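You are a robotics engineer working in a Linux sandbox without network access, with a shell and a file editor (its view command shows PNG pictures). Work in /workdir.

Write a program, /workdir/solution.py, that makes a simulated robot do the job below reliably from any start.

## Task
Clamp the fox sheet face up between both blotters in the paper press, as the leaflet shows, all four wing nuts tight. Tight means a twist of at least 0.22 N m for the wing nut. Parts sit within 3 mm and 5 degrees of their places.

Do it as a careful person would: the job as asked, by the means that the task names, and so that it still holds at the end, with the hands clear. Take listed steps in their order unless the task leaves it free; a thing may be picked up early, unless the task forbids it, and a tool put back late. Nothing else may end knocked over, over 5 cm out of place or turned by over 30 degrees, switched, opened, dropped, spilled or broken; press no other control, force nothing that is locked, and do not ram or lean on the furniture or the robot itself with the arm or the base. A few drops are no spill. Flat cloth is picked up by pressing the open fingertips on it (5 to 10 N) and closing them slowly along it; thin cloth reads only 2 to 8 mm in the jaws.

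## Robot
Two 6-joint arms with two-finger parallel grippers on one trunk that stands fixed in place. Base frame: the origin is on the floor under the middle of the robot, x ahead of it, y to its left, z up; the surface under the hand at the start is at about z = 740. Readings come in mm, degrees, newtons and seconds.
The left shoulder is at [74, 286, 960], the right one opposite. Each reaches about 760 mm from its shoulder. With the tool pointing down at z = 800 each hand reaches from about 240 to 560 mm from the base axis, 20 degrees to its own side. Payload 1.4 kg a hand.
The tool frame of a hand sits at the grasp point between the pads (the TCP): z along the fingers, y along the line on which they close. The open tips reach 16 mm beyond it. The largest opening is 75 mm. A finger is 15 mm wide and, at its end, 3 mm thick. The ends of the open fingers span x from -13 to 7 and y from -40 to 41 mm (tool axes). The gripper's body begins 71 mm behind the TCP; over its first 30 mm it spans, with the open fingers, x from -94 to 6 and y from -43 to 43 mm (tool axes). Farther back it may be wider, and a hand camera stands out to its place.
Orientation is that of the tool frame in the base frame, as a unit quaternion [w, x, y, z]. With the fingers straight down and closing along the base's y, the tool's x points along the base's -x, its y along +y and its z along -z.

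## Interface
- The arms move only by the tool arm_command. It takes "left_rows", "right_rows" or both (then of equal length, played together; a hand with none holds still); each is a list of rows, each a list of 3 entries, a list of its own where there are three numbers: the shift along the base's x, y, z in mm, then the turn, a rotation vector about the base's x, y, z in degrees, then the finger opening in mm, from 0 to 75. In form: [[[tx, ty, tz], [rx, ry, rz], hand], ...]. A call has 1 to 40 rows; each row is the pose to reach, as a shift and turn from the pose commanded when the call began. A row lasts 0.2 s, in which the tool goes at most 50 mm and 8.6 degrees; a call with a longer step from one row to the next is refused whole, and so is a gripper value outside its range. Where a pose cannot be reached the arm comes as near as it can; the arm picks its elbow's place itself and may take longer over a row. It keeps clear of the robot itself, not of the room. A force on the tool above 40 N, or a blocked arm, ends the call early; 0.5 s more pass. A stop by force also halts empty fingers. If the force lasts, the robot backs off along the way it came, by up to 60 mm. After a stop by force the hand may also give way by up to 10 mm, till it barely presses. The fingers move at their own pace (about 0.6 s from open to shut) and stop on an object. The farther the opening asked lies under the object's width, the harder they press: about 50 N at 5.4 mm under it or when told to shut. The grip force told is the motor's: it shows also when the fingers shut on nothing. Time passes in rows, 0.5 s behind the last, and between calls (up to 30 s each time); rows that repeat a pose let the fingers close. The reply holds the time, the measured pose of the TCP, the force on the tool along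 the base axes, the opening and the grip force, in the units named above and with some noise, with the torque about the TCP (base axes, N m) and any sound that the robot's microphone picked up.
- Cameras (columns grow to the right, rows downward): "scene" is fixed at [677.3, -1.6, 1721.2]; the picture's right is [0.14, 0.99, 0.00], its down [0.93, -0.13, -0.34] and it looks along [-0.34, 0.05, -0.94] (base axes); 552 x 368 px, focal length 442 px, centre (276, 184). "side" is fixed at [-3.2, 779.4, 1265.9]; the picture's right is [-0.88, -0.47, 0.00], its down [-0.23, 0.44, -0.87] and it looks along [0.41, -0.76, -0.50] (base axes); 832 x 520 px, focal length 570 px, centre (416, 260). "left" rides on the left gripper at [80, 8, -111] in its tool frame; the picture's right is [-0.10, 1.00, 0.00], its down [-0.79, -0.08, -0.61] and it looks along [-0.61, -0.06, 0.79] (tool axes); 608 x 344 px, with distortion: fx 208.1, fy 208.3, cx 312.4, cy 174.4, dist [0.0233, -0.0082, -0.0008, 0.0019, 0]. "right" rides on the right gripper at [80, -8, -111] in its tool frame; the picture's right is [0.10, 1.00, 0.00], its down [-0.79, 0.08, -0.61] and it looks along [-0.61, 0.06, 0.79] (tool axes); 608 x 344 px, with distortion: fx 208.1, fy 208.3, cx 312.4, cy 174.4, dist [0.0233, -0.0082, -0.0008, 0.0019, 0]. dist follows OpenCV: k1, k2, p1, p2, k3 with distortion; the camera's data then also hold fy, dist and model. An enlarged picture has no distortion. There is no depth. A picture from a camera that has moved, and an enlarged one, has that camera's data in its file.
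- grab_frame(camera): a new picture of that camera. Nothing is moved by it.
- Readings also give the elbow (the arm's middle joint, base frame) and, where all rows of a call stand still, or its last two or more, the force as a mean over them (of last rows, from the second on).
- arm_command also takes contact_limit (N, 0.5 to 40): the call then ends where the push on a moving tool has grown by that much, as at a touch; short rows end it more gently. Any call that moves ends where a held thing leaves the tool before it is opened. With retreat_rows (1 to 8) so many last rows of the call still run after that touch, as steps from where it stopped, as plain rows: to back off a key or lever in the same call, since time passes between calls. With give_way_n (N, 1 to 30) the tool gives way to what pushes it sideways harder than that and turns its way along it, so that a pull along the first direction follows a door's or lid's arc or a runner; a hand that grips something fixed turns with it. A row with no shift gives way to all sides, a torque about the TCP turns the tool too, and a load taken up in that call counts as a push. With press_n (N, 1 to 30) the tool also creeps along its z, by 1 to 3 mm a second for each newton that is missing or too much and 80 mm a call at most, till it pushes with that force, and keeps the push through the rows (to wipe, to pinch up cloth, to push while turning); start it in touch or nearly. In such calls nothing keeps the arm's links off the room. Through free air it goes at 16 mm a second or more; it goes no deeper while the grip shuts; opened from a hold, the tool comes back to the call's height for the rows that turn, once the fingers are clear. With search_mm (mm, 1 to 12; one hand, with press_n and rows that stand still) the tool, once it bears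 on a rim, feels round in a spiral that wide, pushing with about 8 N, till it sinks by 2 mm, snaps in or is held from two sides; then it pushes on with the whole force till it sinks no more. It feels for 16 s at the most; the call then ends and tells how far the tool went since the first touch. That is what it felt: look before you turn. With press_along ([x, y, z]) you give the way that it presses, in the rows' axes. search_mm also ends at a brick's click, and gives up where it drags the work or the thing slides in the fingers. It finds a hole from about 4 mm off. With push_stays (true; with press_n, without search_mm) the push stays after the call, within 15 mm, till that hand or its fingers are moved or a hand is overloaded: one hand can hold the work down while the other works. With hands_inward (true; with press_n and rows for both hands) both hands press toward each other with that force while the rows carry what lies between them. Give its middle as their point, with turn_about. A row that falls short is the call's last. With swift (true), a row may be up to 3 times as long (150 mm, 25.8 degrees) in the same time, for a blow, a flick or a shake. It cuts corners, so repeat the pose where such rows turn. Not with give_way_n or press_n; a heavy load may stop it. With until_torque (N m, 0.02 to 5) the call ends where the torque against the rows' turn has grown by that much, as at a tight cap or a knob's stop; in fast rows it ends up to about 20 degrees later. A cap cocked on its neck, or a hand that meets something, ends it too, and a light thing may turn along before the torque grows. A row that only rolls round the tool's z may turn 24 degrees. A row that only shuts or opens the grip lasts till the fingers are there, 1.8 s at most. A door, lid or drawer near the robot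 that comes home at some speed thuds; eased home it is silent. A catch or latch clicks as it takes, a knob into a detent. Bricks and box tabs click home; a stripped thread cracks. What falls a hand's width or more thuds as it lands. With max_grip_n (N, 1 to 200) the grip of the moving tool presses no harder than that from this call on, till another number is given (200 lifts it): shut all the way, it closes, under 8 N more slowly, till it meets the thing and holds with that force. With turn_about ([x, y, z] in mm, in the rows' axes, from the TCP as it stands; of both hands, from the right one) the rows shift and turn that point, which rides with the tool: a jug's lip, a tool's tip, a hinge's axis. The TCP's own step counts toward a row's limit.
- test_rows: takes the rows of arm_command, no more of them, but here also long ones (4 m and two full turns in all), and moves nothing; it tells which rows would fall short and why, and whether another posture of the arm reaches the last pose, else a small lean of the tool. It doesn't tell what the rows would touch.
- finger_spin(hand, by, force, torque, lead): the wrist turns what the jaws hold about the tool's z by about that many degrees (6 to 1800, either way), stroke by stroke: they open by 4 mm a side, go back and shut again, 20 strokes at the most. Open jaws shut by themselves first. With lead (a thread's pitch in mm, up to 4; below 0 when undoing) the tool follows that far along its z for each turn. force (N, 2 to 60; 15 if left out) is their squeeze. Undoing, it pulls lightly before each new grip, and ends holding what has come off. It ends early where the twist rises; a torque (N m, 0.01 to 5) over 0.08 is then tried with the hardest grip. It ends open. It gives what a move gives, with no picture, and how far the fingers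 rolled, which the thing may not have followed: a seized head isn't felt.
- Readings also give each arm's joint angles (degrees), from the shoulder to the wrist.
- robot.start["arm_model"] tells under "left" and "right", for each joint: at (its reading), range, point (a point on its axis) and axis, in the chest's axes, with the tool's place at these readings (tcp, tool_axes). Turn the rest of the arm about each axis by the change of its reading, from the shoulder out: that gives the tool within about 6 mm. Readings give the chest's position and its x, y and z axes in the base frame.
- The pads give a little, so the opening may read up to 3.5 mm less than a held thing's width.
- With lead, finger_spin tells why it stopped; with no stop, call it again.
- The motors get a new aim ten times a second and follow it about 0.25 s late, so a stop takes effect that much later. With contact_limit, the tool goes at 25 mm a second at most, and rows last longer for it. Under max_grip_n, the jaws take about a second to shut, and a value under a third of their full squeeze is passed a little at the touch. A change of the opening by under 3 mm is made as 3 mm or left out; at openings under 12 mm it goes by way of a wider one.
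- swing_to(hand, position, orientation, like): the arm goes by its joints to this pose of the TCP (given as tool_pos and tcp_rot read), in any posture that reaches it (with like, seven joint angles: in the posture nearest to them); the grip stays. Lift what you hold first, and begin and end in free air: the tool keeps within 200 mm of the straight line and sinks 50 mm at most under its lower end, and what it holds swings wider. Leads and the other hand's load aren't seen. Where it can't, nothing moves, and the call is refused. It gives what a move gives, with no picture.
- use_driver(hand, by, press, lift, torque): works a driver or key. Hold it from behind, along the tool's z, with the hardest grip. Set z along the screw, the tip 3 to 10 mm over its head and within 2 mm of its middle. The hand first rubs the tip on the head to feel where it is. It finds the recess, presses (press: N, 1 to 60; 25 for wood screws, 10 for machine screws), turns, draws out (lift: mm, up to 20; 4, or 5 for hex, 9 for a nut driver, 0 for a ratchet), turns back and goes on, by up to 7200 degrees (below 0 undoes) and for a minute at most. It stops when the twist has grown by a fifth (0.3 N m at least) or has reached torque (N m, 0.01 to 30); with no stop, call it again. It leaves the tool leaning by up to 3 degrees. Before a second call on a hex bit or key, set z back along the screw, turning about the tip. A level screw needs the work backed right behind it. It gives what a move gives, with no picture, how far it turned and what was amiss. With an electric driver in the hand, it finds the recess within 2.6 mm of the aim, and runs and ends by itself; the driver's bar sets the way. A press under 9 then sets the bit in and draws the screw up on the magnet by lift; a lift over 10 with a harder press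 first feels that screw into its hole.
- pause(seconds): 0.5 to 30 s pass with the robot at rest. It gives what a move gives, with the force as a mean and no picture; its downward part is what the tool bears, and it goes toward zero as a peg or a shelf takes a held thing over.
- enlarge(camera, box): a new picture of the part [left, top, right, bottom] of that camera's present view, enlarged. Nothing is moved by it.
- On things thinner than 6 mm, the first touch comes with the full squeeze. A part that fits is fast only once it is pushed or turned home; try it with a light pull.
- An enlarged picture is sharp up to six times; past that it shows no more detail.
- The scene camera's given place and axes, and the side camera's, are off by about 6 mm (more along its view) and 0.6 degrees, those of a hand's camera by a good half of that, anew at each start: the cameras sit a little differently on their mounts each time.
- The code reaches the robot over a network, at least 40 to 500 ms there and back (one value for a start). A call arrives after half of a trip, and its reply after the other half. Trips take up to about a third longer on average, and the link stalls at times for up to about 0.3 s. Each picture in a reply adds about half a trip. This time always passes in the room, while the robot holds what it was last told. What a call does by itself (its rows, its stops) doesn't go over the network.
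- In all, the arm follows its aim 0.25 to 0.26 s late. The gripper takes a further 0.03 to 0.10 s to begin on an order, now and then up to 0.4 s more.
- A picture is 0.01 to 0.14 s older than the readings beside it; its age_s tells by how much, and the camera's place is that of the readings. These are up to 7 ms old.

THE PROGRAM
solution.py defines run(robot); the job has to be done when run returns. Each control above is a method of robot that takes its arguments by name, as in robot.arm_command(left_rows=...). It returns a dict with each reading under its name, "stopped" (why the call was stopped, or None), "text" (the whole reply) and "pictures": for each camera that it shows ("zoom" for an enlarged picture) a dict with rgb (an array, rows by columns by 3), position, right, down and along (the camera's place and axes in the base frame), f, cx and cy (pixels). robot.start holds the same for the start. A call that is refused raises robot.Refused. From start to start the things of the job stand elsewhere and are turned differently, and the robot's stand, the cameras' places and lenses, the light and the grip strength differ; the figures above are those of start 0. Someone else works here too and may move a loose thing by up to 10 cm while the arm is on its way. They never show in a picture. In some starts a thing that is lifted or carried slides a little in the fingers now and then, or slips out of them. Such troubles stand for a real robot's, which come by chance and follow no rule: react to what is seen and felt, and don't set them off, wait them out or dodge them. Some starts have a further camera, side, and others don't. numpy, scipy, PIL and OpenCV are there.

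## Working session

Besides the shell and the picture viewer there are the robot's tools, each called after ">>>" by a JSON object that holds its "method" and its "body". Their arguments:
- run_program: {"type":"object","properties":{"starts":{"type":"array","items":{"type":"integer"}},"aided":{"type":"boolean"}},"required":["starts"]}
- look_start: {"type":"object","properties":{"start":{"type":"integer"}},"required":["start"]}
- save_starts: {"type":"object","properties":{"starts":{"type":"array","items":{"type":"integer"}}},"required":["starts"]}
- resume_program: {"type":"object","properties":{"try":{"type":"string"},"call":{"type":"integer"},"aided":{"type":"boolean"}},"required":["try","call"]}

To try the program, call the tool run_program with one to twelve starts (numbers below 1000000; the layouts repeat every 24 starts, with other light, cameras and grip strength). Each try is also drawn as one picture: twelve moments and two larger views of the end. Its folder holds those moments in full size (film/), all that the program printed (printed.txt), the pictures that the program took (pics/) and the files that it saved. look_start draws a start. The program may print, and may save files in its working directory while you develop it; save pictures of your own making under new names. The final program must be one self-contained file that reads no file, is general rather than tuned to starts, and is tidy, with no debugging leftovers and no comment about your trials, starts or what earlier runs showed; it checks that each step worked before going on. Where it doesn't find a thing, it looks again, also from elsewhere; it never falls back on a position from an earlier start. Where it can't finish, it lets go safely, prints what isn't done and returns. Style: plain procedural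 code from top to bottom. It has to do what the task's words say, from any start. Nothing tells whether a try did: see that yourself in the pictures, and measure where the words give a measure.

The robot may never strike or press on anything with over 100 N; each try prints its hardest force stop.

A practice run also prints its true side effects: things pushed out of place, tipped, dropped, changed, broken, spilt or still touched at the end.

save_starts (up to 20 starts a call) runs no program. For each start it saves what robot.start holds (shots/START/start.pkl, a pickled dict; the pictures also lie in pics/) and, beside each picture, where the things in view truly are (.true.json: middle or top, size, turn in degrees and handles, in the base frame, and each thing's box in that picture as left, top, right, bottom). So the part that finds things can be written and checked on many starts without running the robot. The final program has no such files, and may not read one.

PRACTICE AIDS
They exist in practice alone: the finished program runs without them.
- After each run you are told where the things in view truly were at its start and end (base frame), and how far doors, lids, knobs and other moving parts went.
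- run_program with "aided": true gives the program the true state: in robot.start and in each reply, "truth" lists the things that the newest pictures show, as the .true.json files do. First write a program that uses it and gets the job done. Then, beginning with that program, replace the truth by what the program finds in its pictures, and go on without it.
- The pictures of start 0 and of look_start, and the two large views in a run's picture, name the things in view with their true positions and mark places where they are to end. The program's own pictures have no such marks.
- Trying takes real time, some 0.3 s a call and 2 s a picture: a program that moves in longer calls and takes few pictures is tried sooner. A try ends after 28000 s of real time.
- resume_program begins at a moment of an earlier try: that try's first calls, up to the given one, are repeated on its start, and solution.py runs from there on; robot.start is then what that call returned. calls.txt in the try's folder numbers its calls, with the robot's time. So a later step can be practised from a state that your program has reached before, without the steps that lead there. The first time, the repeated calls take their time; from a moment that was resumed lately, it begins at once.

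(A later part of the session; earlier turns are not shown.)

```bash
cd /workdir && cat src/c_vis.py src/d_shapes.py
```

```text
# ---------------------------------------------------------------- pictures

def camera_pose(picture):
    axes = np.c_[picture["right"], picture["down"], picture["along"]]
    return pose(Rotation.from_matrix(axes).as_matrix(), picture["position"])


def make_view(picture, T):
    return SimpleNamespace(image=picture["rgb"].astype("f4"), T=T, f=picture["f"],
                           centre=np.array([picture["cx"], picture["cy"]]), screens=[])


def project(view, P):
    Q = (np.asarray(P, float) - view.T[:3, 3]) @ view.T[:3, :3]
    return Q[..., :2] / np.maximum(Q[..., 2:], 1) * view.f + view.centre


def back_project(view, pixels, z):
    """Where the rays through the pixels meet the level z."""
    xy = (np.asarray(pixels, float) - view.centre) / view.f
    rays = np.concatenate([xy, np.ones_like(xy[..., :1])], -1) @ view.T[:3, :3].T
    return view.T[:3, 3] + rays * (z - view.T[2, 3]) / rays[..., 2:]


def sample(image, pixels):
    grid = (pixels.reshape(len(pixels), -1, 2) - 0.5).astype("f4")
    values = cv2.remap(image, grid, None, cv2.INTER_LINEAR, borderMode=cv2.BORDER_REPLICATE)
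    return values.reshape(pixels.shape[:-1] + image.shape[2:])


def enlarged(camera, T, points, pad):
    """An enlarged picture, from a camera at pose T, that holds the points and pad mm round them."""
    whole = make_view(job.robot.start["pictures"][camera], T)
    size = np.array(whole.image.shape[1::-1], float)
    points = np.reshape(points, (-1, 3))
    pixels = project(whole, points)
    border = pad * whole.f / max(60, apply(inv(T), points)[:, 2].mean())
    low, high = np.clip(pixels.min(0) - border, 0, size), np.clip(pixels.max(0) + border, 0, size)
    half = size / 2 * np.clip(((high - low) / size).max(), 1 / 6, 0.97)
    middle = np.clip((low + high) / 2, half, size - half)
    box = [int(round(v)) for v in np.r_[middle - half, middle + half]]
    return make_view(job.robot.enlarge(camera=camera, box=box)["pictures"]["zoom"], T)


def finger_bodies(arm):
    rim = np.array([[7, 0, 17], [-6, 0, 17], [7, 4, 17], [-6, 4, 17], [7, 17, -30], [7, 0, -30],
                    [-48, 0, -30], [-48, 8, -30]]) + arm.gap / 2 * Y
    return [apply(tool_pose(arm), rim * [1, side, 1]) for side in (1, -1)]


def arm_bodies(arm, q):
    """Convex bodies round the gripper, its camera and the forearm."""
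    T, joints = true_pose(arm, q), chain(arm, q + arm.errors[:6])[0] + arm.errors[12:15]
    return [apply(T, block((52, 45), -200, -30) - 45 * X), apply(T, block((55, 20), -142, -100) + 55 * X),
            (joints[2:5, None] + 36 * np.vstack([np.eye(3), -np.eye(3)])).reshape(-1, 3)]


def scene_view(points, pad):
    view = enlarged("scene", job.scene_pose, points, pad)
    for arm in job.arms:
        view.screens += finger_bodies(arm) + arm_bodies(arm, arm.q)
    return view


def hand_view(arm, points, pad):
    view = enlarged(arm.name, tool_pose(arm) @ camera_mount(arm), points, pad)
    view.screens = finger_bodies(arm)
    return view


def in_sight(view, P, border=3):
    pixels = project(view, P)
    return ((pixels > border) & (pixels < np.array(view.image.shape[1::-1]) - border)).all(-1)


# ---------------------------------------------------------------- colours

def tints(colour):
    """Logarithms of red over green, blue over green, and green."""
    logs = np.log(colour + 4)
    return logs[..., 0] - logs[..., 1], logs[..., 2] - logs[..., 1], logs[..., 1]


def woody(colour):
    red, blue, _ = tints(colour)
    return ramp(red - blue, 0.10, 0.22) * ramp(red, 0.0, 0.06)


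def brassy(colour):
    red, blue, _ = tints(colour)
    return ramp(-blue, 0.12, 0.35) * ramp(-blue - 1.5 * red, -0.05, 0.12)


def bluish(colour):
    red, blue, _ = tints(colour)
    return ramp(blue - red, 0.2, 0.32) * ramp(blue, 0.04, 0.1)


def steely(colour):
    return ramp(colour[..., 2] / (colour[..., 0] + 10), 0.6, 0.85) * ramp(colour[..., 2], 40, 90)


def greenness(colour):
    red, blue, _ = tints(colour)
    return -red - blue / 2


def darkness(colour):
    return (5.5 - tints(colour)[2]) * (1 - woody(colour) / 4)


def contrast(a, b):
    return np.abs(a - b).sum(-1) / (a + b + 20).sum(-1)


# An edge rule rates the colours just inside, on and just outside a supposed edge.

def dark_line(inside, on, outside):
    sides = np.minimum(inside[..., 1], outside[..., 1])
    return np.clip((sides - on[..., 1]) / (sides + 10), 0, 1) * np.maximum(woody(inside), woody(outside))


def any_edge(inside, on, outside):
    return contrast(inside, outside)


def dark_inside(inside, on, outside):
    return np.maximum((outside - inside).sum(-1), 0) / (inside + outside + 20).sum(-1)


def grey_inside(inside, on, outside):
    less_green = (greenness(outside) - greenness(inside) - 0.04) * ramp(outside[..., 1], 15, 40) * (1 - woody(inside))
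    return np.maximum(dark_inside(inside, on, outside), less_green / 2)


def green_inside(inside, on, outside):
    return contrast(inside, outside) * ramp(greenness(inside) - greenness(outside), 0, 0.08) * (1 - woody(outside))


def bluer(a, b):
    (red, blue, _), (other_red, other_blue, _) = tints(a), tints(b)
    return ramp(blue - red - other_blue + other_red, 0.05, 0.18) * ramp(blue - red, 0, 0.12)


def blue_inside(inside, on, outside):
    return contrast(inside, outside) * np.maximum(bluish(inside), bluer(inside, outside))


def blue_outside(inside, on, outside):
    return contrast(inside, outside) * bluer(outside, inside)


def shaded_outside(inside, on, outside):
    (red, blue, green), (other_red, other_blue, other_green) = tints(inside), tints(outside)
    step = green - np.minimum(other_green, tints(on)[2])
    return step * (1 - ramp(np.abs(blue - red - other_blue + other_red), 0.08, 0.16))


def wood_inside(inside, on, outside):
    return contrast(inside, outside) * woody(inside)


def wood_outside(inside, on, outside):
    return contrast(inside, outside) * woody(outside)


def brass_inside(inside, on, outside):
    return contrast(inside, outside) * np.maximum(brassy(inside) - 0.7 * brassy(outside), 0)


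# ---------------------------------------------------------------- shapes

def corners(half, z=0.0):
    a, b = half[:2]
    return np.array([[a, b, z], [-a, b, z], [-a, -b, z], [a, -b, z]], float)


def along_sides(points, count, closed=True):
    """Points on the sides of a polygon and the directions of these sides."""
    starts, ends = (points, np.roll(points, -1, 0)) if closed else (points[:-1], points[1:])
    share = ((np.arange(count) + 0.5) / count)[:, None]
    P = starts[:, None] + (ends - starts)[:, None] * share
    return P.reshape(-1, 3), np.repeat(unit(ends - starts), count, 0)


def circle(centre, radius, count):
    angles = np.arange(count) * 2 * np.pi / count
    outward = np.c_[np.cos(angles), np.sin(angles), 0 * angles]
    return centre + radius * outward, np.cross(Z, outward)


def cylinder(radius, low, high):
    return np.vstack([circle(z * Z, radius, 32)[0] for z in (low, high)])


def block(half, low, high):
    return np.vstack([corners(half, low), corners(half, high)])


def picture_plane(eye, P, middle):
    """P as seen from the eye, in mm across the line of sight to the middle; anticlockwise stays so."""
    back = unit(eye - middle)
    across = unit(np.cross([0.6, 0.8, 0] if abs(back[2]) > 0.7 else Z, back))
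    Q = (P - eye) @ np.c_[across, np.cross(back, across), back]
    return Q[:, :2] * np.linalg.norm(eye - middle) / np.maximum(-Q[:, 2:], 1)


def rim_of(points):
    return cv2.convexHull(points.astype("f4"), returnPoints=False)[:, 0]


def uncovered(eye, P, parts, margin):
    """Which of the points lie outside the outlines of the convex parts."""
    free, spots = np.ones(len(P), bool), picture_plane(eye, P, P.mean(0))
    for part in parts:
        rim = picture_plane(eye, part, P.mean(0))
        rim = rim[rim_of(rim)]
        side = unit(np.roll(rim, -1, 0) - rim)
        free &= ((spots[:, None] - rim) * np.c_[side[:, 1], -side[:, 0]]).sum(2).max(1) > margin
    return free


def silhouette(eye, parts, step):
    """Points and directions on the outline of a body made of convex parts."""
    points, directions = [], []
    for i, part in enumerate(parts):
        rim = part[rim_of(picture_plane(eye, part, part.mean(0)))]
        sides = np.roll(rim, -1, 0) - rim
        ends = np.cumsum(np.linalg.norm(sides, axis=1))
        marks = np.arange(step / 2, ends[-1], step)
        side = np.searchsorted(ends, marks)
        D = unit(sides[side])
        P = rim[side] + sides[side] - D * (ends[side] - marks)[:, None]
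        free = uncovered(eye, P, parts[:i] + parts[i + 1:], step / 3)
        points.append(P[free])
        directions.append(D[free])
    return np.vstack(points), np.vstack(directions)


def make_kind(body, likeness, rule, step, marks=()):
    """A kind of part: convex pieces, the look of its outline, and edges marked on its top."""
    points = np.vstack(body)
    return SimpleNamespace(body=body, likeness=likeness, rule=rule, step=step, marks=marks,
                           middle=(points.max(0) + points.min(0)) / 2, half=np.ptp(points, axis=0) / 2)


WING = np.array([[x, y, z] for y in (-1.8, 1.8) for x, z in
                 ((5.9, 2.3), (13.2, 4.4), (19.8, 12.6), (17.3, 20.2), (11.6, 20.2), (6.1, 10.1))])
NUT = make_kind([cylinder(7.9, 0, 10.3), WING, WING * [-1, 1, 1]], brassy, brass_inside, 1.2,
                [circle(10.3 * Z, 4.35, 20) + (dark_inside,)])
WASHER = make_kind([cylinder(11, -4, 4)], darkness, grey_inside, 1.5, [circle(4 * Z, 4.4, 20) + (any_edge,)])
PLATE = make_kind([block(PRESS, 0, PLATE_THICK), block(HANDLE, PLATE_THICK, HANDLE_TOP)], woody, any_edge, 8,
                  [circle(stud + PLATE_THICK * Z, 5, 12) + (dark_inside,) for stud in STUDS])
BASE = make_kind([block(PRESS, -17, 0)], woody, None, 8, [along_sides(corners(OUTLINE), 30) + (dark_line,)])
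BLOTTER = make_kind([block((83, 62), -1, 1)], bluish, blue_inside, 5)
FOX = make_kind([block((74, 52.5), -0.3, 0.3)], None, any_edge, 5)


def edges_of(kind, eye):
    """The edges (points, directions, rule) that a part shows to an eye given in its own axes."""
    edges = [silhouette(eye, kind.body, kind.step) + (kind.rule,)] if kind.rule else []
    for P, D, rule in kind.marks:
        if unit(eye - P[0])[2] > 0.3:
            free = uncovered(eye, P, kind.body[1:], kind.step / 3)
            edges.append((P[free], D[free], rule))
    return edges


# ---------------------------------------------------------------- fitting shapes to pictures

def outward(view, T, P, D):
    """The pixels of the points P, which run anticlockwise along D as seen, and their outward normals."""
    pixels = project(view, apply(T, P))
    tangent = unit(project(view, apply(T, P + 0.1 * D)) - pixels)
    return pixels, np.c_[-tangent[:, 1], tangent[:, 0]]


def find_edges(view, T, P, D, rule, span):
    """Seeks edges up to span pixels across the projected points: their places, normals and strengths."""
    pixels, normal = outward(view, T, P, D)
    steps = np.arange(-int(2 * span) - 5, int(2 * span) + 6) / 2
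    spots = (pixels[:, None, None] + steps[:, None, None] * normal[:, None, None]
             + np.array([[-1.5], [0], [1.5]]) * (normal[:, ::-1] * [1, -1])[:, None, None])
    profile = sample(view.image, spots).mean(2)
    score, steps = rule(profile[:, :-8], profile[:, 4:-4], profile[:, 8:]), steps[4:-4]
    peaks = score[:, 1:-1] * (score[:, 1:-1] >= np.maximum(score[:, :-2], score[:, 2:]))
    best, each = np.argmax(peaks * (1 - 0.6 * (steps[1:-1] / span) ** 2), 1), np.arange(len(P))
    a, b, c = (score[each, best + i] for i in range(3))
    offset = steps[best + 1] + 0.25 * np.clip((a - c) / (a - 2 * b + c - 1e-9), -1, 1)
    if rule is not dark_line:
        across = profile[each[:, None], best[:, None] + np.arange(11)]
        change = across[:, -1:] - across[:, :1]
        mix = ((across - across[:, :1]) * change).sum(2) / ((change ** 2).sum(2) + 1)
        offset = steps[best + 1] + (5.5 - np.clip(mix, 0, 1).sum(1)) / 2
    return pixels + offset[:, None] * normal, normal, ramp(peaks[each, best], 0.025, 0.1)


def fit(view, T, shape, spread, spans, prior=None):
    """Moves the pose T until the shape's edges lie on those in the view.

    The shape is a kind of part or a list of edges; spread tells how far the pose may leave
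    the prior. Returns the pose and the share of the visible edge points that were found.
    """
    prior, stiffness = T if prior is None else prior, 1 / np.square(spread)
    for span in spans:
        seen, total = [], 0
        for P, D, rule in shape if isinstance(shape, list) else edges_of(shape, apply(inv(T), view.T[:3, 3])):
            total += len(P)
            if len(P):
                shown = in_sight(view, apply(T, P)) & uncovered(view.T[:3, 3], apply(T, P), view.screens, 0.5)
                if shown.any():
                    seen.append((P[shown],) + find_edges(view, T, P[shown], D[shown], rule, span))
        if not seen:
            return T, 0.0
        P, spots, normal, strength = (np.concatenate(column) for column in zip(*seen))

        def misses(U):
            return ((project(view, apply(U, P)) - spots) * normal).sum(1)

        for step in range(6):
            miss = misses(T)
            J = np.array([misses(twisted(T, 0.01 * e)) - miss for e in np.eye(6)]).T / 0.01
            scale = max(0.8, 0.7 * span * 0.6 ** step)
            weight = strength / (1 + (miss / scale) ** 2) ** 2 / max(1, scale) ** 2
            T = twisted(T, -np.linalg.solve(J.T @ (J * weight[:, None]) + np.diag(stiffness),
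                                            J.T @ (weight * miss) + between(prior, T) * stiffness))
    slack = max(1.5, 0.25 * pixels_per_mm(view, T))
    job.last_fit = view, spots, strength, strength * (np.abs(misses(T)) < slack)  # DEV
    return T, float(np.sum(strength * (np.abs(misses(T)) < slack)) / max(len(P), 0.4 * total))


def pixels_per_mm(view, T):
    return view.f / max(50, apply(inv(view.T), T[:3, 3])[2])


def best_overlaps(view, kind, guesses, reach):
    """The guesses, each moved level by up to reach mm to where it covers the most likeness; best first."""
    scale = pixels_per_mm(view, guesses[0])
    step = max(1.0, reach * scale / 15)
    shifts = np.stack(np.meshgrid(*[np.arange(-15, 16) * step] * 2), -1).reshape(-1, 1, 2)
    likeness = cv2.GaussianBlur(kind.likeness(view.image).astype("f4"), (0, 0), 0.6 * step)
    depth, rated = max(1.3 * step, kind.step * scale * 0.7), []
    for T in guesses:
        pixels, normal = outward(view, T, *silhouette(apply(inv(T), view.T[:3, 3]), kind.body, 2 * kind.step))
        inner, outer = (sample(likeness, pixels + side * depth * normal + shifts) for side in (-1, 1))
        score = np.clip(inner - outer, -0.4, 0.4).mean(1)
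        spot = project(view, T[:3, 3]) + shifts[score.argmax(), 0]
        rated.append((score.max(), pose(T[:3, :3], back_project(view, spot, T[2, 3]))))
    return [T for score, T in sorted(rated, key=lambda r: -r[0])]


def best_fit(view, kind, guesses, reach, spread, enough=0.85):
    """The best of the fits that begin at the guesses and seek edges up to reach mm away."""
    first = max(4, min(22, reach * pixels_per_mm(view, guesses[0])))
    spans = [first, 0.6 * first + 1, 0.3 * first + 1.5, 3, 2]
    best = (guesses[0], -1.0)
    for T in guesses:
        best = max(best, fit(view, T, kind, spread, spans), key=lambda result: result[1])
        if best[1] > enough:
            break
    fit(view, best[0], kind, spread, [2])  # DEV
    return best


def locate(view, kind, guesses, reach, spread, tries=3):
    """The pose of a part that lies within reach mm of one of the guesses, and how well it fits."""
    return best_fit(view, kind, best_overlaps(view, kind, guesses, reach)[:tries], 1 + reach / 6, spread)


def nudged(T):
    return [T @ flat(x, y, 0) for x, y in ((0, 0), (4, 0), (-4, 0), (0, 4), (0, -4))]


def swivelled(T, angles):
    return [pose(rot(Z, a) @ T[:3, :3], T[:3, 3]) for a in angles]
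```

```bash
cd /workdir && cat src/e_survey.py src/f_cal.py src/g_grip.py
```

```text
# ---------------------------------------------------------------- finding the things

MAP = np.stack(np.meshgrid(np.arange(180, 820, 2.0), np.arange(-600, 820, 2.0), indexing="ij"), -1)
# Where the sheets stand in their rack, in the order in which they are laid.
SLOTS = [(BLOTTER, 2, 67), (FOX, 49, 57.5), (BLOTTER, -48, 67)]


def new_part(kind, T, state="loose"):
    return SimpleNamespace(kind=kind, T=T, state=state, offset=np.zeros(3))


def box_of(part):
    return part.T @ flat(*part.kind.middle), part.kind.half


def stud_foot(i):
    return apply(job.base, STUDS[i])


def obstacles():
    """Boxes (pose, half sizes) round everything that the arms must keep clear of."""
    if not job.surveyed:
        return {"unknown": (flat(750, 0, 750), (500, 1200, 130))}
    boxes = {"trunk": (np.eye(4), TRUNK),
             "table": (job.board @ flat(200, 0, -58), (410, 1200, 50)),
             "board": (job.board @ flat(0, 0, -20), (*BOARD, 20)),
             "leaflet": (job.board @ pose(rot(Y, 31), [255, 60, 120]), (6, 270, 165)),
             "shirts": (job.board @ flat(100, -850, 40), (250, 380, 60)),
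             "base": (job.base @ flat(0, 0, -11), (*PRESS, 11)),
             "rack": (job.rack @ flat(0, 0, 14), (50, 70, 14))}
    for i, stud in enumerate(STUDS):
        boxes["stud%d" % i] = (job.base @ flat(*stud + STUD_HEIGHT / 2 * Z), (4, 4, STUD_HEIGHT / 2))
    if job.plate.state != "held":
        boxes["plate"] = (job.plate.T @ flat(0, 0, PLATE_THICK / 2), (*PRESS, PLATE_THICK / 2))
        boxes["handle"] = (job.plate.T @ flat(0, 0, HANDLE_TOP / 2), (*HANDLE, HANDLE_TOP / 2))
    for part in job.sheets + job.washers + job.nuts:
        if part.state != "held":
            boxes[name_of(part)] = box_of(part)
    return boxes


def name_of(part):
    return "handle" if part is job.plate else "part%d" % id(part)


def map_points(z):
    return np.dstack([MAP, np.full(MAP.shape[:2], z)])


def top_down(view, z):
    """The view drawn as a map of the level z, and which of the map's cells it shows."""
    return sample(view.image, project(view, map_points(z))), in_sight(view, map_points(z))


def masked_mean(values, mask, kernel):
    total, weight = (cv2.filter2D(a.astype("f4"), -1, kernel.astype("f4"), borderType=cv2.BORDER_CONSTANT)
                     for a in (values * mask, mask))
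    return total / np.maximum(weight, 0.5 * kernel.sum())


def peaks(score, apart, count):
    """Map cells of the highest scores, at least so many mm apart."""
    score, cells = score.copy(), []
    for _ in range(count):
        cell = np.unravel_index(score.argmax(), score.shape)
        if score[cell] > 0:
            cells.append(cell)
        score[np.linalg.norm(MAP - MAP[cell], axis=2) < apart] = 0
    return cells


def rectangles(evidence, half, z, yaws, allowed, count):
    """Poses of the rectangles that best match a map of evidence for (1) and against (-1) them."""
    reach = 2 * int(np.hypot(*half) / 2) + 20
    offsets = np.stack(np.meshgrid(*[np.arange(-reach, reach + 1, 2.0)] * 2, indexing="ij"), -1)
    scores = []
    for yaw in yaws:
        beyond = (np.abs(offsets @ rot(Z, yaw)[:2, :2]) - half).max(-1)
        kernel = np.where(beyond < 0, 1, -1.0 * (beyond < 18)).astype("f4")
        scores.append(cv2.filter2D(evidence.astype("f4"), -1, kernel, borderType=cv2.BORDER_CONSTANT))
    scores = np.array(scores)
    return [flat(*MAP[cell], z, yaws[scores[:, cell[0], cell[1]].argmax()])
            for cell in peaks(scores.max(0) * allowed, 150, count)]


def over_board(points, margin):
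    return (np.abs(apply(inv(job.board), points)[..., :2]) < np.add(BOARD, margin)).all(-1)


def find_board(view):
    image, shown = top_down(view, BOARD_Z)
    bare = shown & (woody(image) < 0.2) & (bluish(image) < 0.2) & (image[..., 1] > 30)
    near = (np.abs(MAP - [490, 100]) < [200, 350]).all(-1)
    table, board = np.percentile(greenness(image)[bare & near], [15, 85])
    evidence = (2 * ramp(greenness(image), table, board) - 1) * bare
    boards = rectangles(evidence, BOARD, BOARD_Z, np.arange(-8, 8.1, 1), near, 1)
    if not boards:
        raise Trouble("the drawing board was not found")
    rim = [along_sides(corners(BOARD), 40) + (green_inside,)]
    job.board = fit(view, boards[0], rim, [10, 10, 0.01, 0.01, 0.01, 2], [6, 4, 2])[0]


def wooden_rectangles(view):
    image, shown = top_down(view, 762)
    wood = np.maximum(woody(image), bluish(image) * (job.sheets[0].state == "laid"))
    evidence = (2 * wood - 1) * shown * (apply(inv(job.board), map_points(762))[..., 0] > -BOARD[0] - 25)
    return rectangles(evidence, PRESS, 762, np.arange(0, 180, 5), over_board(map_points(762), 60), 3)


def whole_board(margin):
    return apply(job.board, corners(np.add(BOARD, margin)))


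def locate_base(view, guess, reach):
    return locate(view, BASE, swivelled(guess, (0, -4, 4)), reach, [30, 30, 30, 5, 5, 5])


def locate_plate(view, guess, reach):
    """The plate as it lies like the guess, or tilted from that where this fits clearly better."""
    guesses = nudged(best_overlaps(view, PLATE, swivelled(guess, (0, -4, 4)), reach)[0])
    level, level_fit = best_fit(view, PLATE, guesses, 5, [30, 30, 3, 0.3, 0.3, 5], 0.94)
    tilted, tilted_fit = best_fit(view, PLATE, [level] + guesses, 5, [30, 30, 4, 3, 3, 5], max(0.85, level_fit - 0.02))
    return (tilted, tilted_fit) if tilted_fit > level_fit + 0.03 else (level, level_fit)


def find_base(view):
    for T in wooden_rectangles(view):
        close = scene_view(apply(T, corners(PRESS)), 35)
        base, found = locate_base(close, levelled(T, BASE_Z), 30)
        show("base", close, T[:3, 3], found)  # DEV
        if found > 0.6:
            return base
    return None


def find_plate(view):
    """The plate on the board or, once it is laid, on the press."""
    laid = job.plate.state == "laid"
    for T in wooden_rectangles(view):
        if laid or np.linalg.norm((T - job.base)[:2, 3]) > 120:
            close = scene_view(apply(T, corners(PRESS)), 35)
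            plate, found = locate_plate(close, levelled(T, job.plate.T[2, 3] if laid else BOARD_Z), 30)
            show("plate", close, T[:3, 3], found)  # DEV
            if found > 0.55:
                return plate
    return None


def slot_pose(rack, index):
    kind, y, z = SLOTS[index]
    return rack @ pose(rot(X, 2 if kind is FOX else -2) @ np.c_[-X, Z, Y], [0, y, z])


def find_rack(view):
    """Finds the rack by the blotters that stand in it; returns its pose or None."""
    standing = [i for i in (0, 2) if job.sheets[i].state == "racked"]
    blotters = make_kind([apply(slot_pose(np.eye(4), i), BLOTTER.body[0]) for i in standing], bluish, blue_inside, 5)
    image, shown = top_down(view, 830)
    allowed = shown & over_board(map_points(830), 30) & (box_distance(job.base, (*PRESS, 99), map_points(830)) > 30)
    for cell in peaks(cv2.GaussianBlur((bluish(image) * allowed).astype("f4"), (0, 0), 20), 100, 2):
        guesses = [flat(*MAP[cell], BOARD_Z, yaw) @ flat(*-blotters.middle * [1, 1, 0]) for yaw in range(-24, 25, 4)]
        close = scene_view(apply(guesses[6], np.vstack(blotters.body)), 45)
        rack, found = locate(close, blotters, guesses, 45, [30, 30, 2, 1, 1, 5])
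        show("rack", close, rack[:3, 3], heading(rack[:3, 0]), found)  # DEV
        if found > 0.35:
            return levelled(rack, BOARD_Z)
    return None


def hidden_by_things(view, z, on_plate):
    """Which cells of the map of the level z are covered by the large things or hidden behind them."""
    bodies = [apply(job.plate.T, PLATE.body[1]), apply(job.rack, block((70, 70), 0, 28))]
    bodies += [apply(sheet.T, sheet.kind.body[0]) for sheet in job.sheets if sheet.state == "racked"]
    bodies += [apply(job.base, cylinder(20, 0, 45) + stud) for stud in STUDS]
    bodies += [] if on_plate else [apply(job.base, BASE.body[0]), apply(job.plate.T, PLATE.body[0])]
    mask = np.zeros(view.image.shape[:2], "u1")
    for body in bodies + view.screens:
        if apply(inv(view.T), body)[:, 2].min() > 20:
            cv2.fillConvexPoly(mask, cv2.convexHull(project(view, body).astype("i4")), 1)
    return sample(mask.astype("f4"), project(view, map_points(z))) > 0.1


def over_plate(points):
    return (np.abs(apply(inv(job.plate.T), points)[..., :2]) < PRESS).all(-1)


def floor_at(points, margin=0):
    """The height of what bears things at these points, with the board grown by the margin."""
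    level = np.where(over_board(points, margin), BOARD_Z, TABLE_Z)
    return np.where(over_plate(points), job.plate.T[2, 3] + PLATE_THICK, level)


def resting(kind, R, point, level):
    """The pose of a part that is turned as R and rests on the level with its middle over the point."""
    T = pose(R, point - R @ kind.middle)
    return shifted(T, (level - apply(T, np.vstack(kind.body))[:, 2].min()) * Z)


def resting_poses(kind, point):
    """Groups of the ways in which a nut or a washer can lie at this place, the likeliest first."""
    levels = sorted({float(floor_at(point, margin)) for margin in (-14, 14)}, reverse=True)
    if kind is NUT:
        return [[resting(kind, rot(Z, yaw) @ rot(X, -tilt), point, level)
                 for tilt in tilts for yaw in range(0, 360 if tilt % 180 else 180, 15)]
                for level in levels for tilts in ((0, 90), (121, 180))]
    poses = [resting(kind, np.eye(3), point, level) for level in levels]
    local = apply(inv(job.board), point)
    for axis in np.flatnonzero(np.abs(np.abs(local[:2]) - BOARD) < 14):
        across = np.cross(Z, job.board[:3, axis] * np.sign(local[axis]))
        poses += [pose(rot(across, tilt), [*point[:2], BOARD_Z + 1.5]) for tilt in (22, 40)]
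    return [poses]


def locate_small(view, kind, point, reach, likely=()):
    """The pose of a nut or a washer near the point, and how well it fits both the view and what it rests on.

    A hand's camera knows its own height less well than the fixed one.
    """
    def rated(guess, spread):
        T, found = best_fit(view, kind, [guess], 1 + reach / 6, spread)
        body = apply(T, np.vstack(kind.body))
        sunk, floating = (floor_at(body, -3) - body[:, 2]).max(), (body[:, 2] - floor_at(body, 3)).min()
        return T, found - 0.3 * ramp(max(sunk, floating) - doubt, 0, 4)

    give = 4 if kind is NUT else 2 if floor_at(point, -14) == floor_at(point, 14) else 10
    best, doubt = (None, -1.0), 3 if view.T[2, 3] > 1400 else 12
    for guesses in [likely] * bool(likely) + resting_poses(kind, point):
        for guess in best_overlaps(view, kind, guesses, reach)[:4] + guesses[:1]:
            T, found = rated(guess, [20, 20, 1.5, give, give, 15])
            best = (T, found) if found > best[1] + 0.03 else best
            if best[1] > 0.85:
                break
        if best[1] > 0.85:
            break
    else:
        leaning, found = rated(best[0], [20, 20, 3, 20, 20, 15])
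        best = (leaning, found) if found > best[1] + 0.12 else best
    fit(view, best[0], kind, [0.01] * 6, [2])  # DEV
    return best


def find_small(view, look, kind, parts, on_plate=False):
    """Adds to the parts the loose nuts or washers that the view shows, each confirmed by a closer look."""
    z = job.plate.T[2, 3] + PLATE_THICK + 6 if on_plate else BOARD_Z + 6
    image, shown = top_down(view, z)
    shown &= ~hidden_by_things(view, z, on_plate) & (over_plate(map_points(z)) == on_plate)
    radius = np.hypot(*np.mgrid[-30:31:2, -30:31:2])
    inner = 10 if kind is WASHER else 14
    values = kind.likeness(image)
    score = (masked_mean(values, shown, radius < inner)
             - masked_mean(values, shown, (radius > inner + 4) & (radius < inner + 12)))
    if kind is WASHER and not on_plate:
        score *= 1 - ramp(cv2.blur(brassy(image).astype("f4"), (9, 9)), 0.05, 0.2)
    local = apply(inv(job.board), map_points(z))
    allowed = shown & over_board(map_points(z), 130) & (local[..., 0] > -BOARD[0] - 45) & (local[..., 0] < BOARD[0] + 22)
    for cell in peaks((score - 0.08) * allowed, 20, 14):
        if len(parts) == 4:
            break
        if any(np.linalg.norm(MAP[cell] - box_of(part)[0][:2, 3]) < 14 for part in parts):
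            continue
        point = np.r_[MAP[cell], z]
        close = look(point, 35)
        T, found = locate_small(close, kind, point, 14)
        show("small", close, MAP[cell], score[cell], T[:3, 3], tilt_of(T), found)  # DEV
        if found > 0.55 and all(np.linalg.norm(T[:3, 3] - part.T[:3, 3]) > 12 for part in parts):
            parts.append(new_part(kind, T))


def viewpoints():
    """Wide views of the board, each with a way to look closer: from the fixed camera, then from the hands."""
    for _ in range(2):
        yield scene_view(whole_board(100), 0), scene_view
    for arm, y in ((job.arms[0], 430), (job.arms[0], 130), (job.arms[1], -130), (job.arms[1], -330)):
        if not arm.held:
            travel(arm, pose(pointing_down(0, -20), [370, y, 960]), 75)
            yield hand_view(arm, whole_board(100), 0), lambda points, pad: hand_view(arm, points, pad)
            park(arm)


def search(finder, name):
    for view, _ in viewpoints():
        T = finder(view)
        if T is not None:
            return T
    raise Trouble("the %s was not found" % name)


def search_small(kind, parts, everywhere):
    """Finds the loose washers or nuts anew."""
    parts[:] = [part for part in parts if part.state != "loose"]
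    for view, look in viewpoints():
        for on_plate in (False, True):
            if len(parts) < 4:
                find_small(view, look, kind, parts, on_plate)
        if len(parts) == 4 or not everywhere:
            return


def press_parts():
    return [part for part in job.sheets + [job.plate] + job.washers + job.nuts if part.state in ("laid", "on")]


def press_is_at(base):
    """Notes a new place of the base and of all that is on it; the base looks the same from both ends."""
    base = base @ flat(0, 0, 0, 180 * (base[:3, 0] @ job.base[:3, 0] < 0))
    for part in press_parts():
        part.T = base @ inv(job.base) @ part.T
    job.base = base


def level_camera():
    """Finds the board and the base, and corrects the fixed camera so that the base is level and at its height."""
    find_board(scene_view(map_points(BOARD_Z)[::30, ::30], 0))
    base = search(find_base, "press base")
    job.base = levelled(base, BASE_Z)
    job.scene_pose = job.base @ inv(base) @ job.scene_pose
    find_board(scene_view(whole_board(100), 0))


def survey():
    """Finds all the things where they are now."""
    for arm in job.arms:
        park(arm)
    if job.base is None:
        level_camera()
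    elif job.plate.state == "laid":
        plate = levelled(search(find_plate, "press"), BASE_Z)
        press_is_at(plate)
    else:
        press_is_at(levelled(search(find_base, "press base"), BASE_Z))
    if job.plate.state == "loose":
        job.plate.T = search(find_plate, "plate")
    if job.sheets[2].state == "racked":
        job.rack = search(find_rack, "rack of sheets")
    for i, sheet in enumerate(job.sheets):
        sheet.T = slot_pose(job.rack, i) if sheet.state == "racked" else sheet.T
    if job.closed:
        check_studs()
    search_small(WASHER, job.washers, job.plate.state == "laid")
    search_small(NUT, job.nuts, job.plate.state == "laid")
    job.surveyed = True


# ---------------------------------------------------------------- calibration

def finger_edges():
    """The outlines of the fully open fingers as the hand's camera sees them."""
    rim = np.array([[5, 17.8, -35], [5.5, 7.45, -11.4], [5.5, 2.55, 15.5], [5.5, 0, 15.5],
                    [-5.8, -0.2, 16], [-30, 0.5, -11]]) + 37.5 * Y
    P, D = along_sides(rim, 7, closed=False)
    return [(P, D, dark_inside), (P * [1, -1, 1], D * [-1, 1, -1], dark_inside)]


def calibration_poses(arm):
    """A few widely different postures from which the hand's camera sees the press base."""
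    options = []
    for distance in (240, 310, 380, 450):
        for yaw, lean, sway in itertools.product(range(-150, 151, 25), (-15, 5, 25), (-30, -15, 0, 15, 30)):
            R = rot(X, sway) @ pointing_down(yaw, lean)
            sight = R @ [-0.45, 0, 0.89]
            T = pose(R, job.base[:3, 3] - distance * sight - R @ arm.mount[:3, 3])
            q, room = joints_for(arm, T)
            if sight[2] < -0.58 and room > 4 and clearance(arm_balls(arm, q, 75)) > 45:
                options.append((q, T))
        if distance > 300 and len(options) > 20:
            break
    if len(options) < 5:
        raise Trouble("the %s hand cannot look at the press base" % arm.name)
    scale = np.array([1, 1, 1, 1.5, 1.5, 0.6])
    chosen = [min(options, key=lambda o: o[0][5])]
    while len(chosen) < 5:
        chosen.append(max(options, key=lambda o: min(np.linalg.norm((o[0] - c[0]) * scale) for c in chosen)))
    return sorted(chosen, key=lambda o: o[0][5])


def solve_errors(arm, sightings, mounts):
    """Fits the arm's errors to where its camera truly was, and to where that sees the fingertips."""
    tips = np.median([apply(inv(M), [0, 0, 10]) for M in mounts], axis=0) if mounts else None

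    def misses(errors):
        arm.errors = errors
        mount = camera_mount(arm)
        terms = [between(true_pose(arm, q, play), camera @ inv(mount)) / ([0.8] * 3 + [0.15] * 3)
                 for q, play, camera in sightings]
        if mounts:
            terms.append((apply(mount, tips) - [0, 0, 10]) / 0.05)
        return np.concatenate(terms + [errors / ERROR_SPREAD])

    result = least_squares(misses, arm.errors, x_scale=ERROR_SPREAD, loss="soft_l1", f_scale=3, ftol=1e-4)
    arm.errors = result.x
    log("cal", arm.name, len(sightings), len(mounts), result.x, "rms", np.sqrt(np.mean(result.fun ** 2)))  # DEV


def calibrate(arm):
    sightings, mounts = [], []
    fingertips = [[6, 45, 16], [6, -45, 16], [6, 55, -30], [6, -55, -30]]
    for q, T in calibration_poses(arm):
        travel(arm, T if joints_for(arm, T)[1] > 0 else true_pose(arm, q), 75)
        note(job.robot.pause(seconds=0.5))
        view = hand_view(arm, np.vstack([apply(job.base, corners(PRESS)), apply(tool_pose(arm), fingertips)]), 15)
        seen, found = locate_base(view, job.base, 55)
        show("cal", view, found)  # DEV
        if found > 0.5:
            sightings.append((arm.q, arm.play, job.base @ inv(seen) @ view.T))
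        view.T, view.screens = arm.mount, []
        seen, found = fit(view, np.eye(4), finger_edges(), [6, 6, 6, 0.3, 0.3, 0.3], [16, 10, 6, 3, 2])
        log("tips", between(np.eye(4), seen), found)  # DEV
        if found > 0.7:
            mounts.append(inv(seen) @ arm.mount)
        if len(sightings) == 1:
            solve_errors(arm, sightings, mounts)
    if len(sightings) < 3 or not mounts:
        raise Trouble("the %s hand's camera could not be calibrated" % arm.name)
    solve_errors(arm, sightings, mounts)
    arm.calibrated = True


# ---------------------------------------------------------------- taking and holding

TIP_CORNERS = np.array([[6.0, 0, 17], [-5.5, 0, 17]])


def tips_round(point, R, level):
    """The tool pose with the very ends of the fingers round the point and down on the level."""
    T = pose(R, point - R @ [0.3 + 4 * -R[2, 0], 0, 13])
    return shifted(T, (level - apply(T, TIP_CORNERS)[:, 2].min()) * Z)


def room_along(arm, poses):
    return min(joints_for(arm, T)[1] for T in poses)


def off_trunk(arm, q, opening):
    """The room between the trunk and a hand that bears down at q, going by the readings as the robot itself does."""
    balls = tool_balls(shifted(forward(arm, q), -10 * Z), opening)
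    return (box_distance(np.eye(4), TRUNK, balls[:, :3]) - balls[:, 3]).min()


def room_for(arm, T, opening, skip, load=None, lift=45):
    """How much room to spare the hand has at T and above it; the fingers' ends may be on the surface."""
    q, room = joints_for(arm, T)
    if room > 1:
        room = min(room, joints_for(arm, shifted(T, lift * Z))[1] + 1)
    if room <= 1:
        return room - 1
    balls = arm_balls(arm, q, opening, load)
    ends = np.linalg.norm(balls[:, :3] - apply(T, 17 * Z), axis=1) < opening / 2 + 22
    floors = ("table", "board", "base", "plate")
    return min(room - 1, clearance(balls[~ends], skip) - 5, 2 * clearance(balls[ends], tuple(skip) + floors) - 3,
               4 * clearance(balls[ends] + [0, 0, 7, 0], skip) - 6, off_trunk(arm, q, opening))


def look_at(arm, part, reach):
    """Finds a washer or a nut anew with the hand's camera; tells whether it lies about as was thought."""
    view = hand_view(arm, apply(part.T, np.vstack(part.kind.body)), max(reach, 10) + 4)
    T, found = locate_small(view, part.kind, apply(part.T, part.kind.middle), reach, [part.T])
    show("look", view, between(part.T, T), found, guess=part.T)  # DEV
    if found < 0.5:
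        raise Trouble("a part is not where it was seen")
    change, part.T = between(part.T, T), T
    return np.linalg.norm(change[:3]) < 16 and np.linalg.norm(change[3:]) < 20


def rise(arm, height, speed=15):
    return glide(arm, shifted(tool_pose(arm), height * Z), speed=speed)


def push(arm, shift, speed=4):
    """Shifts the commanded pose, whatever the tool meets: the soft arm then presses or drags."""
    count = int(np.linalg.norm(shift) / speed) + 1
    return checked(send(arm, [shifted(arm.command, shift * (i + 1) / count) for i in range(count)]))


def bear_down(arm, T, depth=4):
    """Goes straight to T and on downward until the soft arm rests lightly on what is there."""
    checked(glide(arm, T, shifted(T, -depth * Z), speed=7))
    for _ in range(4):
        before = tool_pose(arm)[2, 3]
        if before > T[2, 3] - depth + 3.5 and arm.force[2] > 2.5:
            return
        push(arm, -3 * Z)
        log("bear", tool_pose(arm)[2, 3] - T[2, 3], arm.force)  # DEV
        if before - tool_pose(arm)[2, 3] < 0.6:
            return


def take_hold(arm, part, width, slack=3.5):
    """Shuts the fingers on a part and notes how it lies in the hand."""
    gap = fingers(arm, 0)
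    log("gap", gap, width)  # DEV
    if not width - slack - 1 < gap < width + 1.5:
        raise Trouble("the fingers did not close on the part as they should")
    arm.held, arm.hold, part.state = part, inv(tool_pose(arm)) @ part.T, "held"
    carry(arm, arm.hold)


def carry(arm, hold):
    half = arm.held.kind.half
    step = max(8, half.max() / 4)
    points = box_points(np.maximum(half - 3, 0), step) + arm.held.kind.middle
    arm.hold, arm.load = hold, np.c_[apply(hold, points), np.full(len(points), 3.0)]


def holder_of(part):
    return next(arm for arm in job.arms if arm.held is part)


def let_go(arm, opening, state="loose"):
    fingers(arm, opening)
    if arm.held:
        arm.held.T, arm.held.state = tool_pose(arm) @ arm.hold, state
    arm.held = arm.hold = arm.load = None
```

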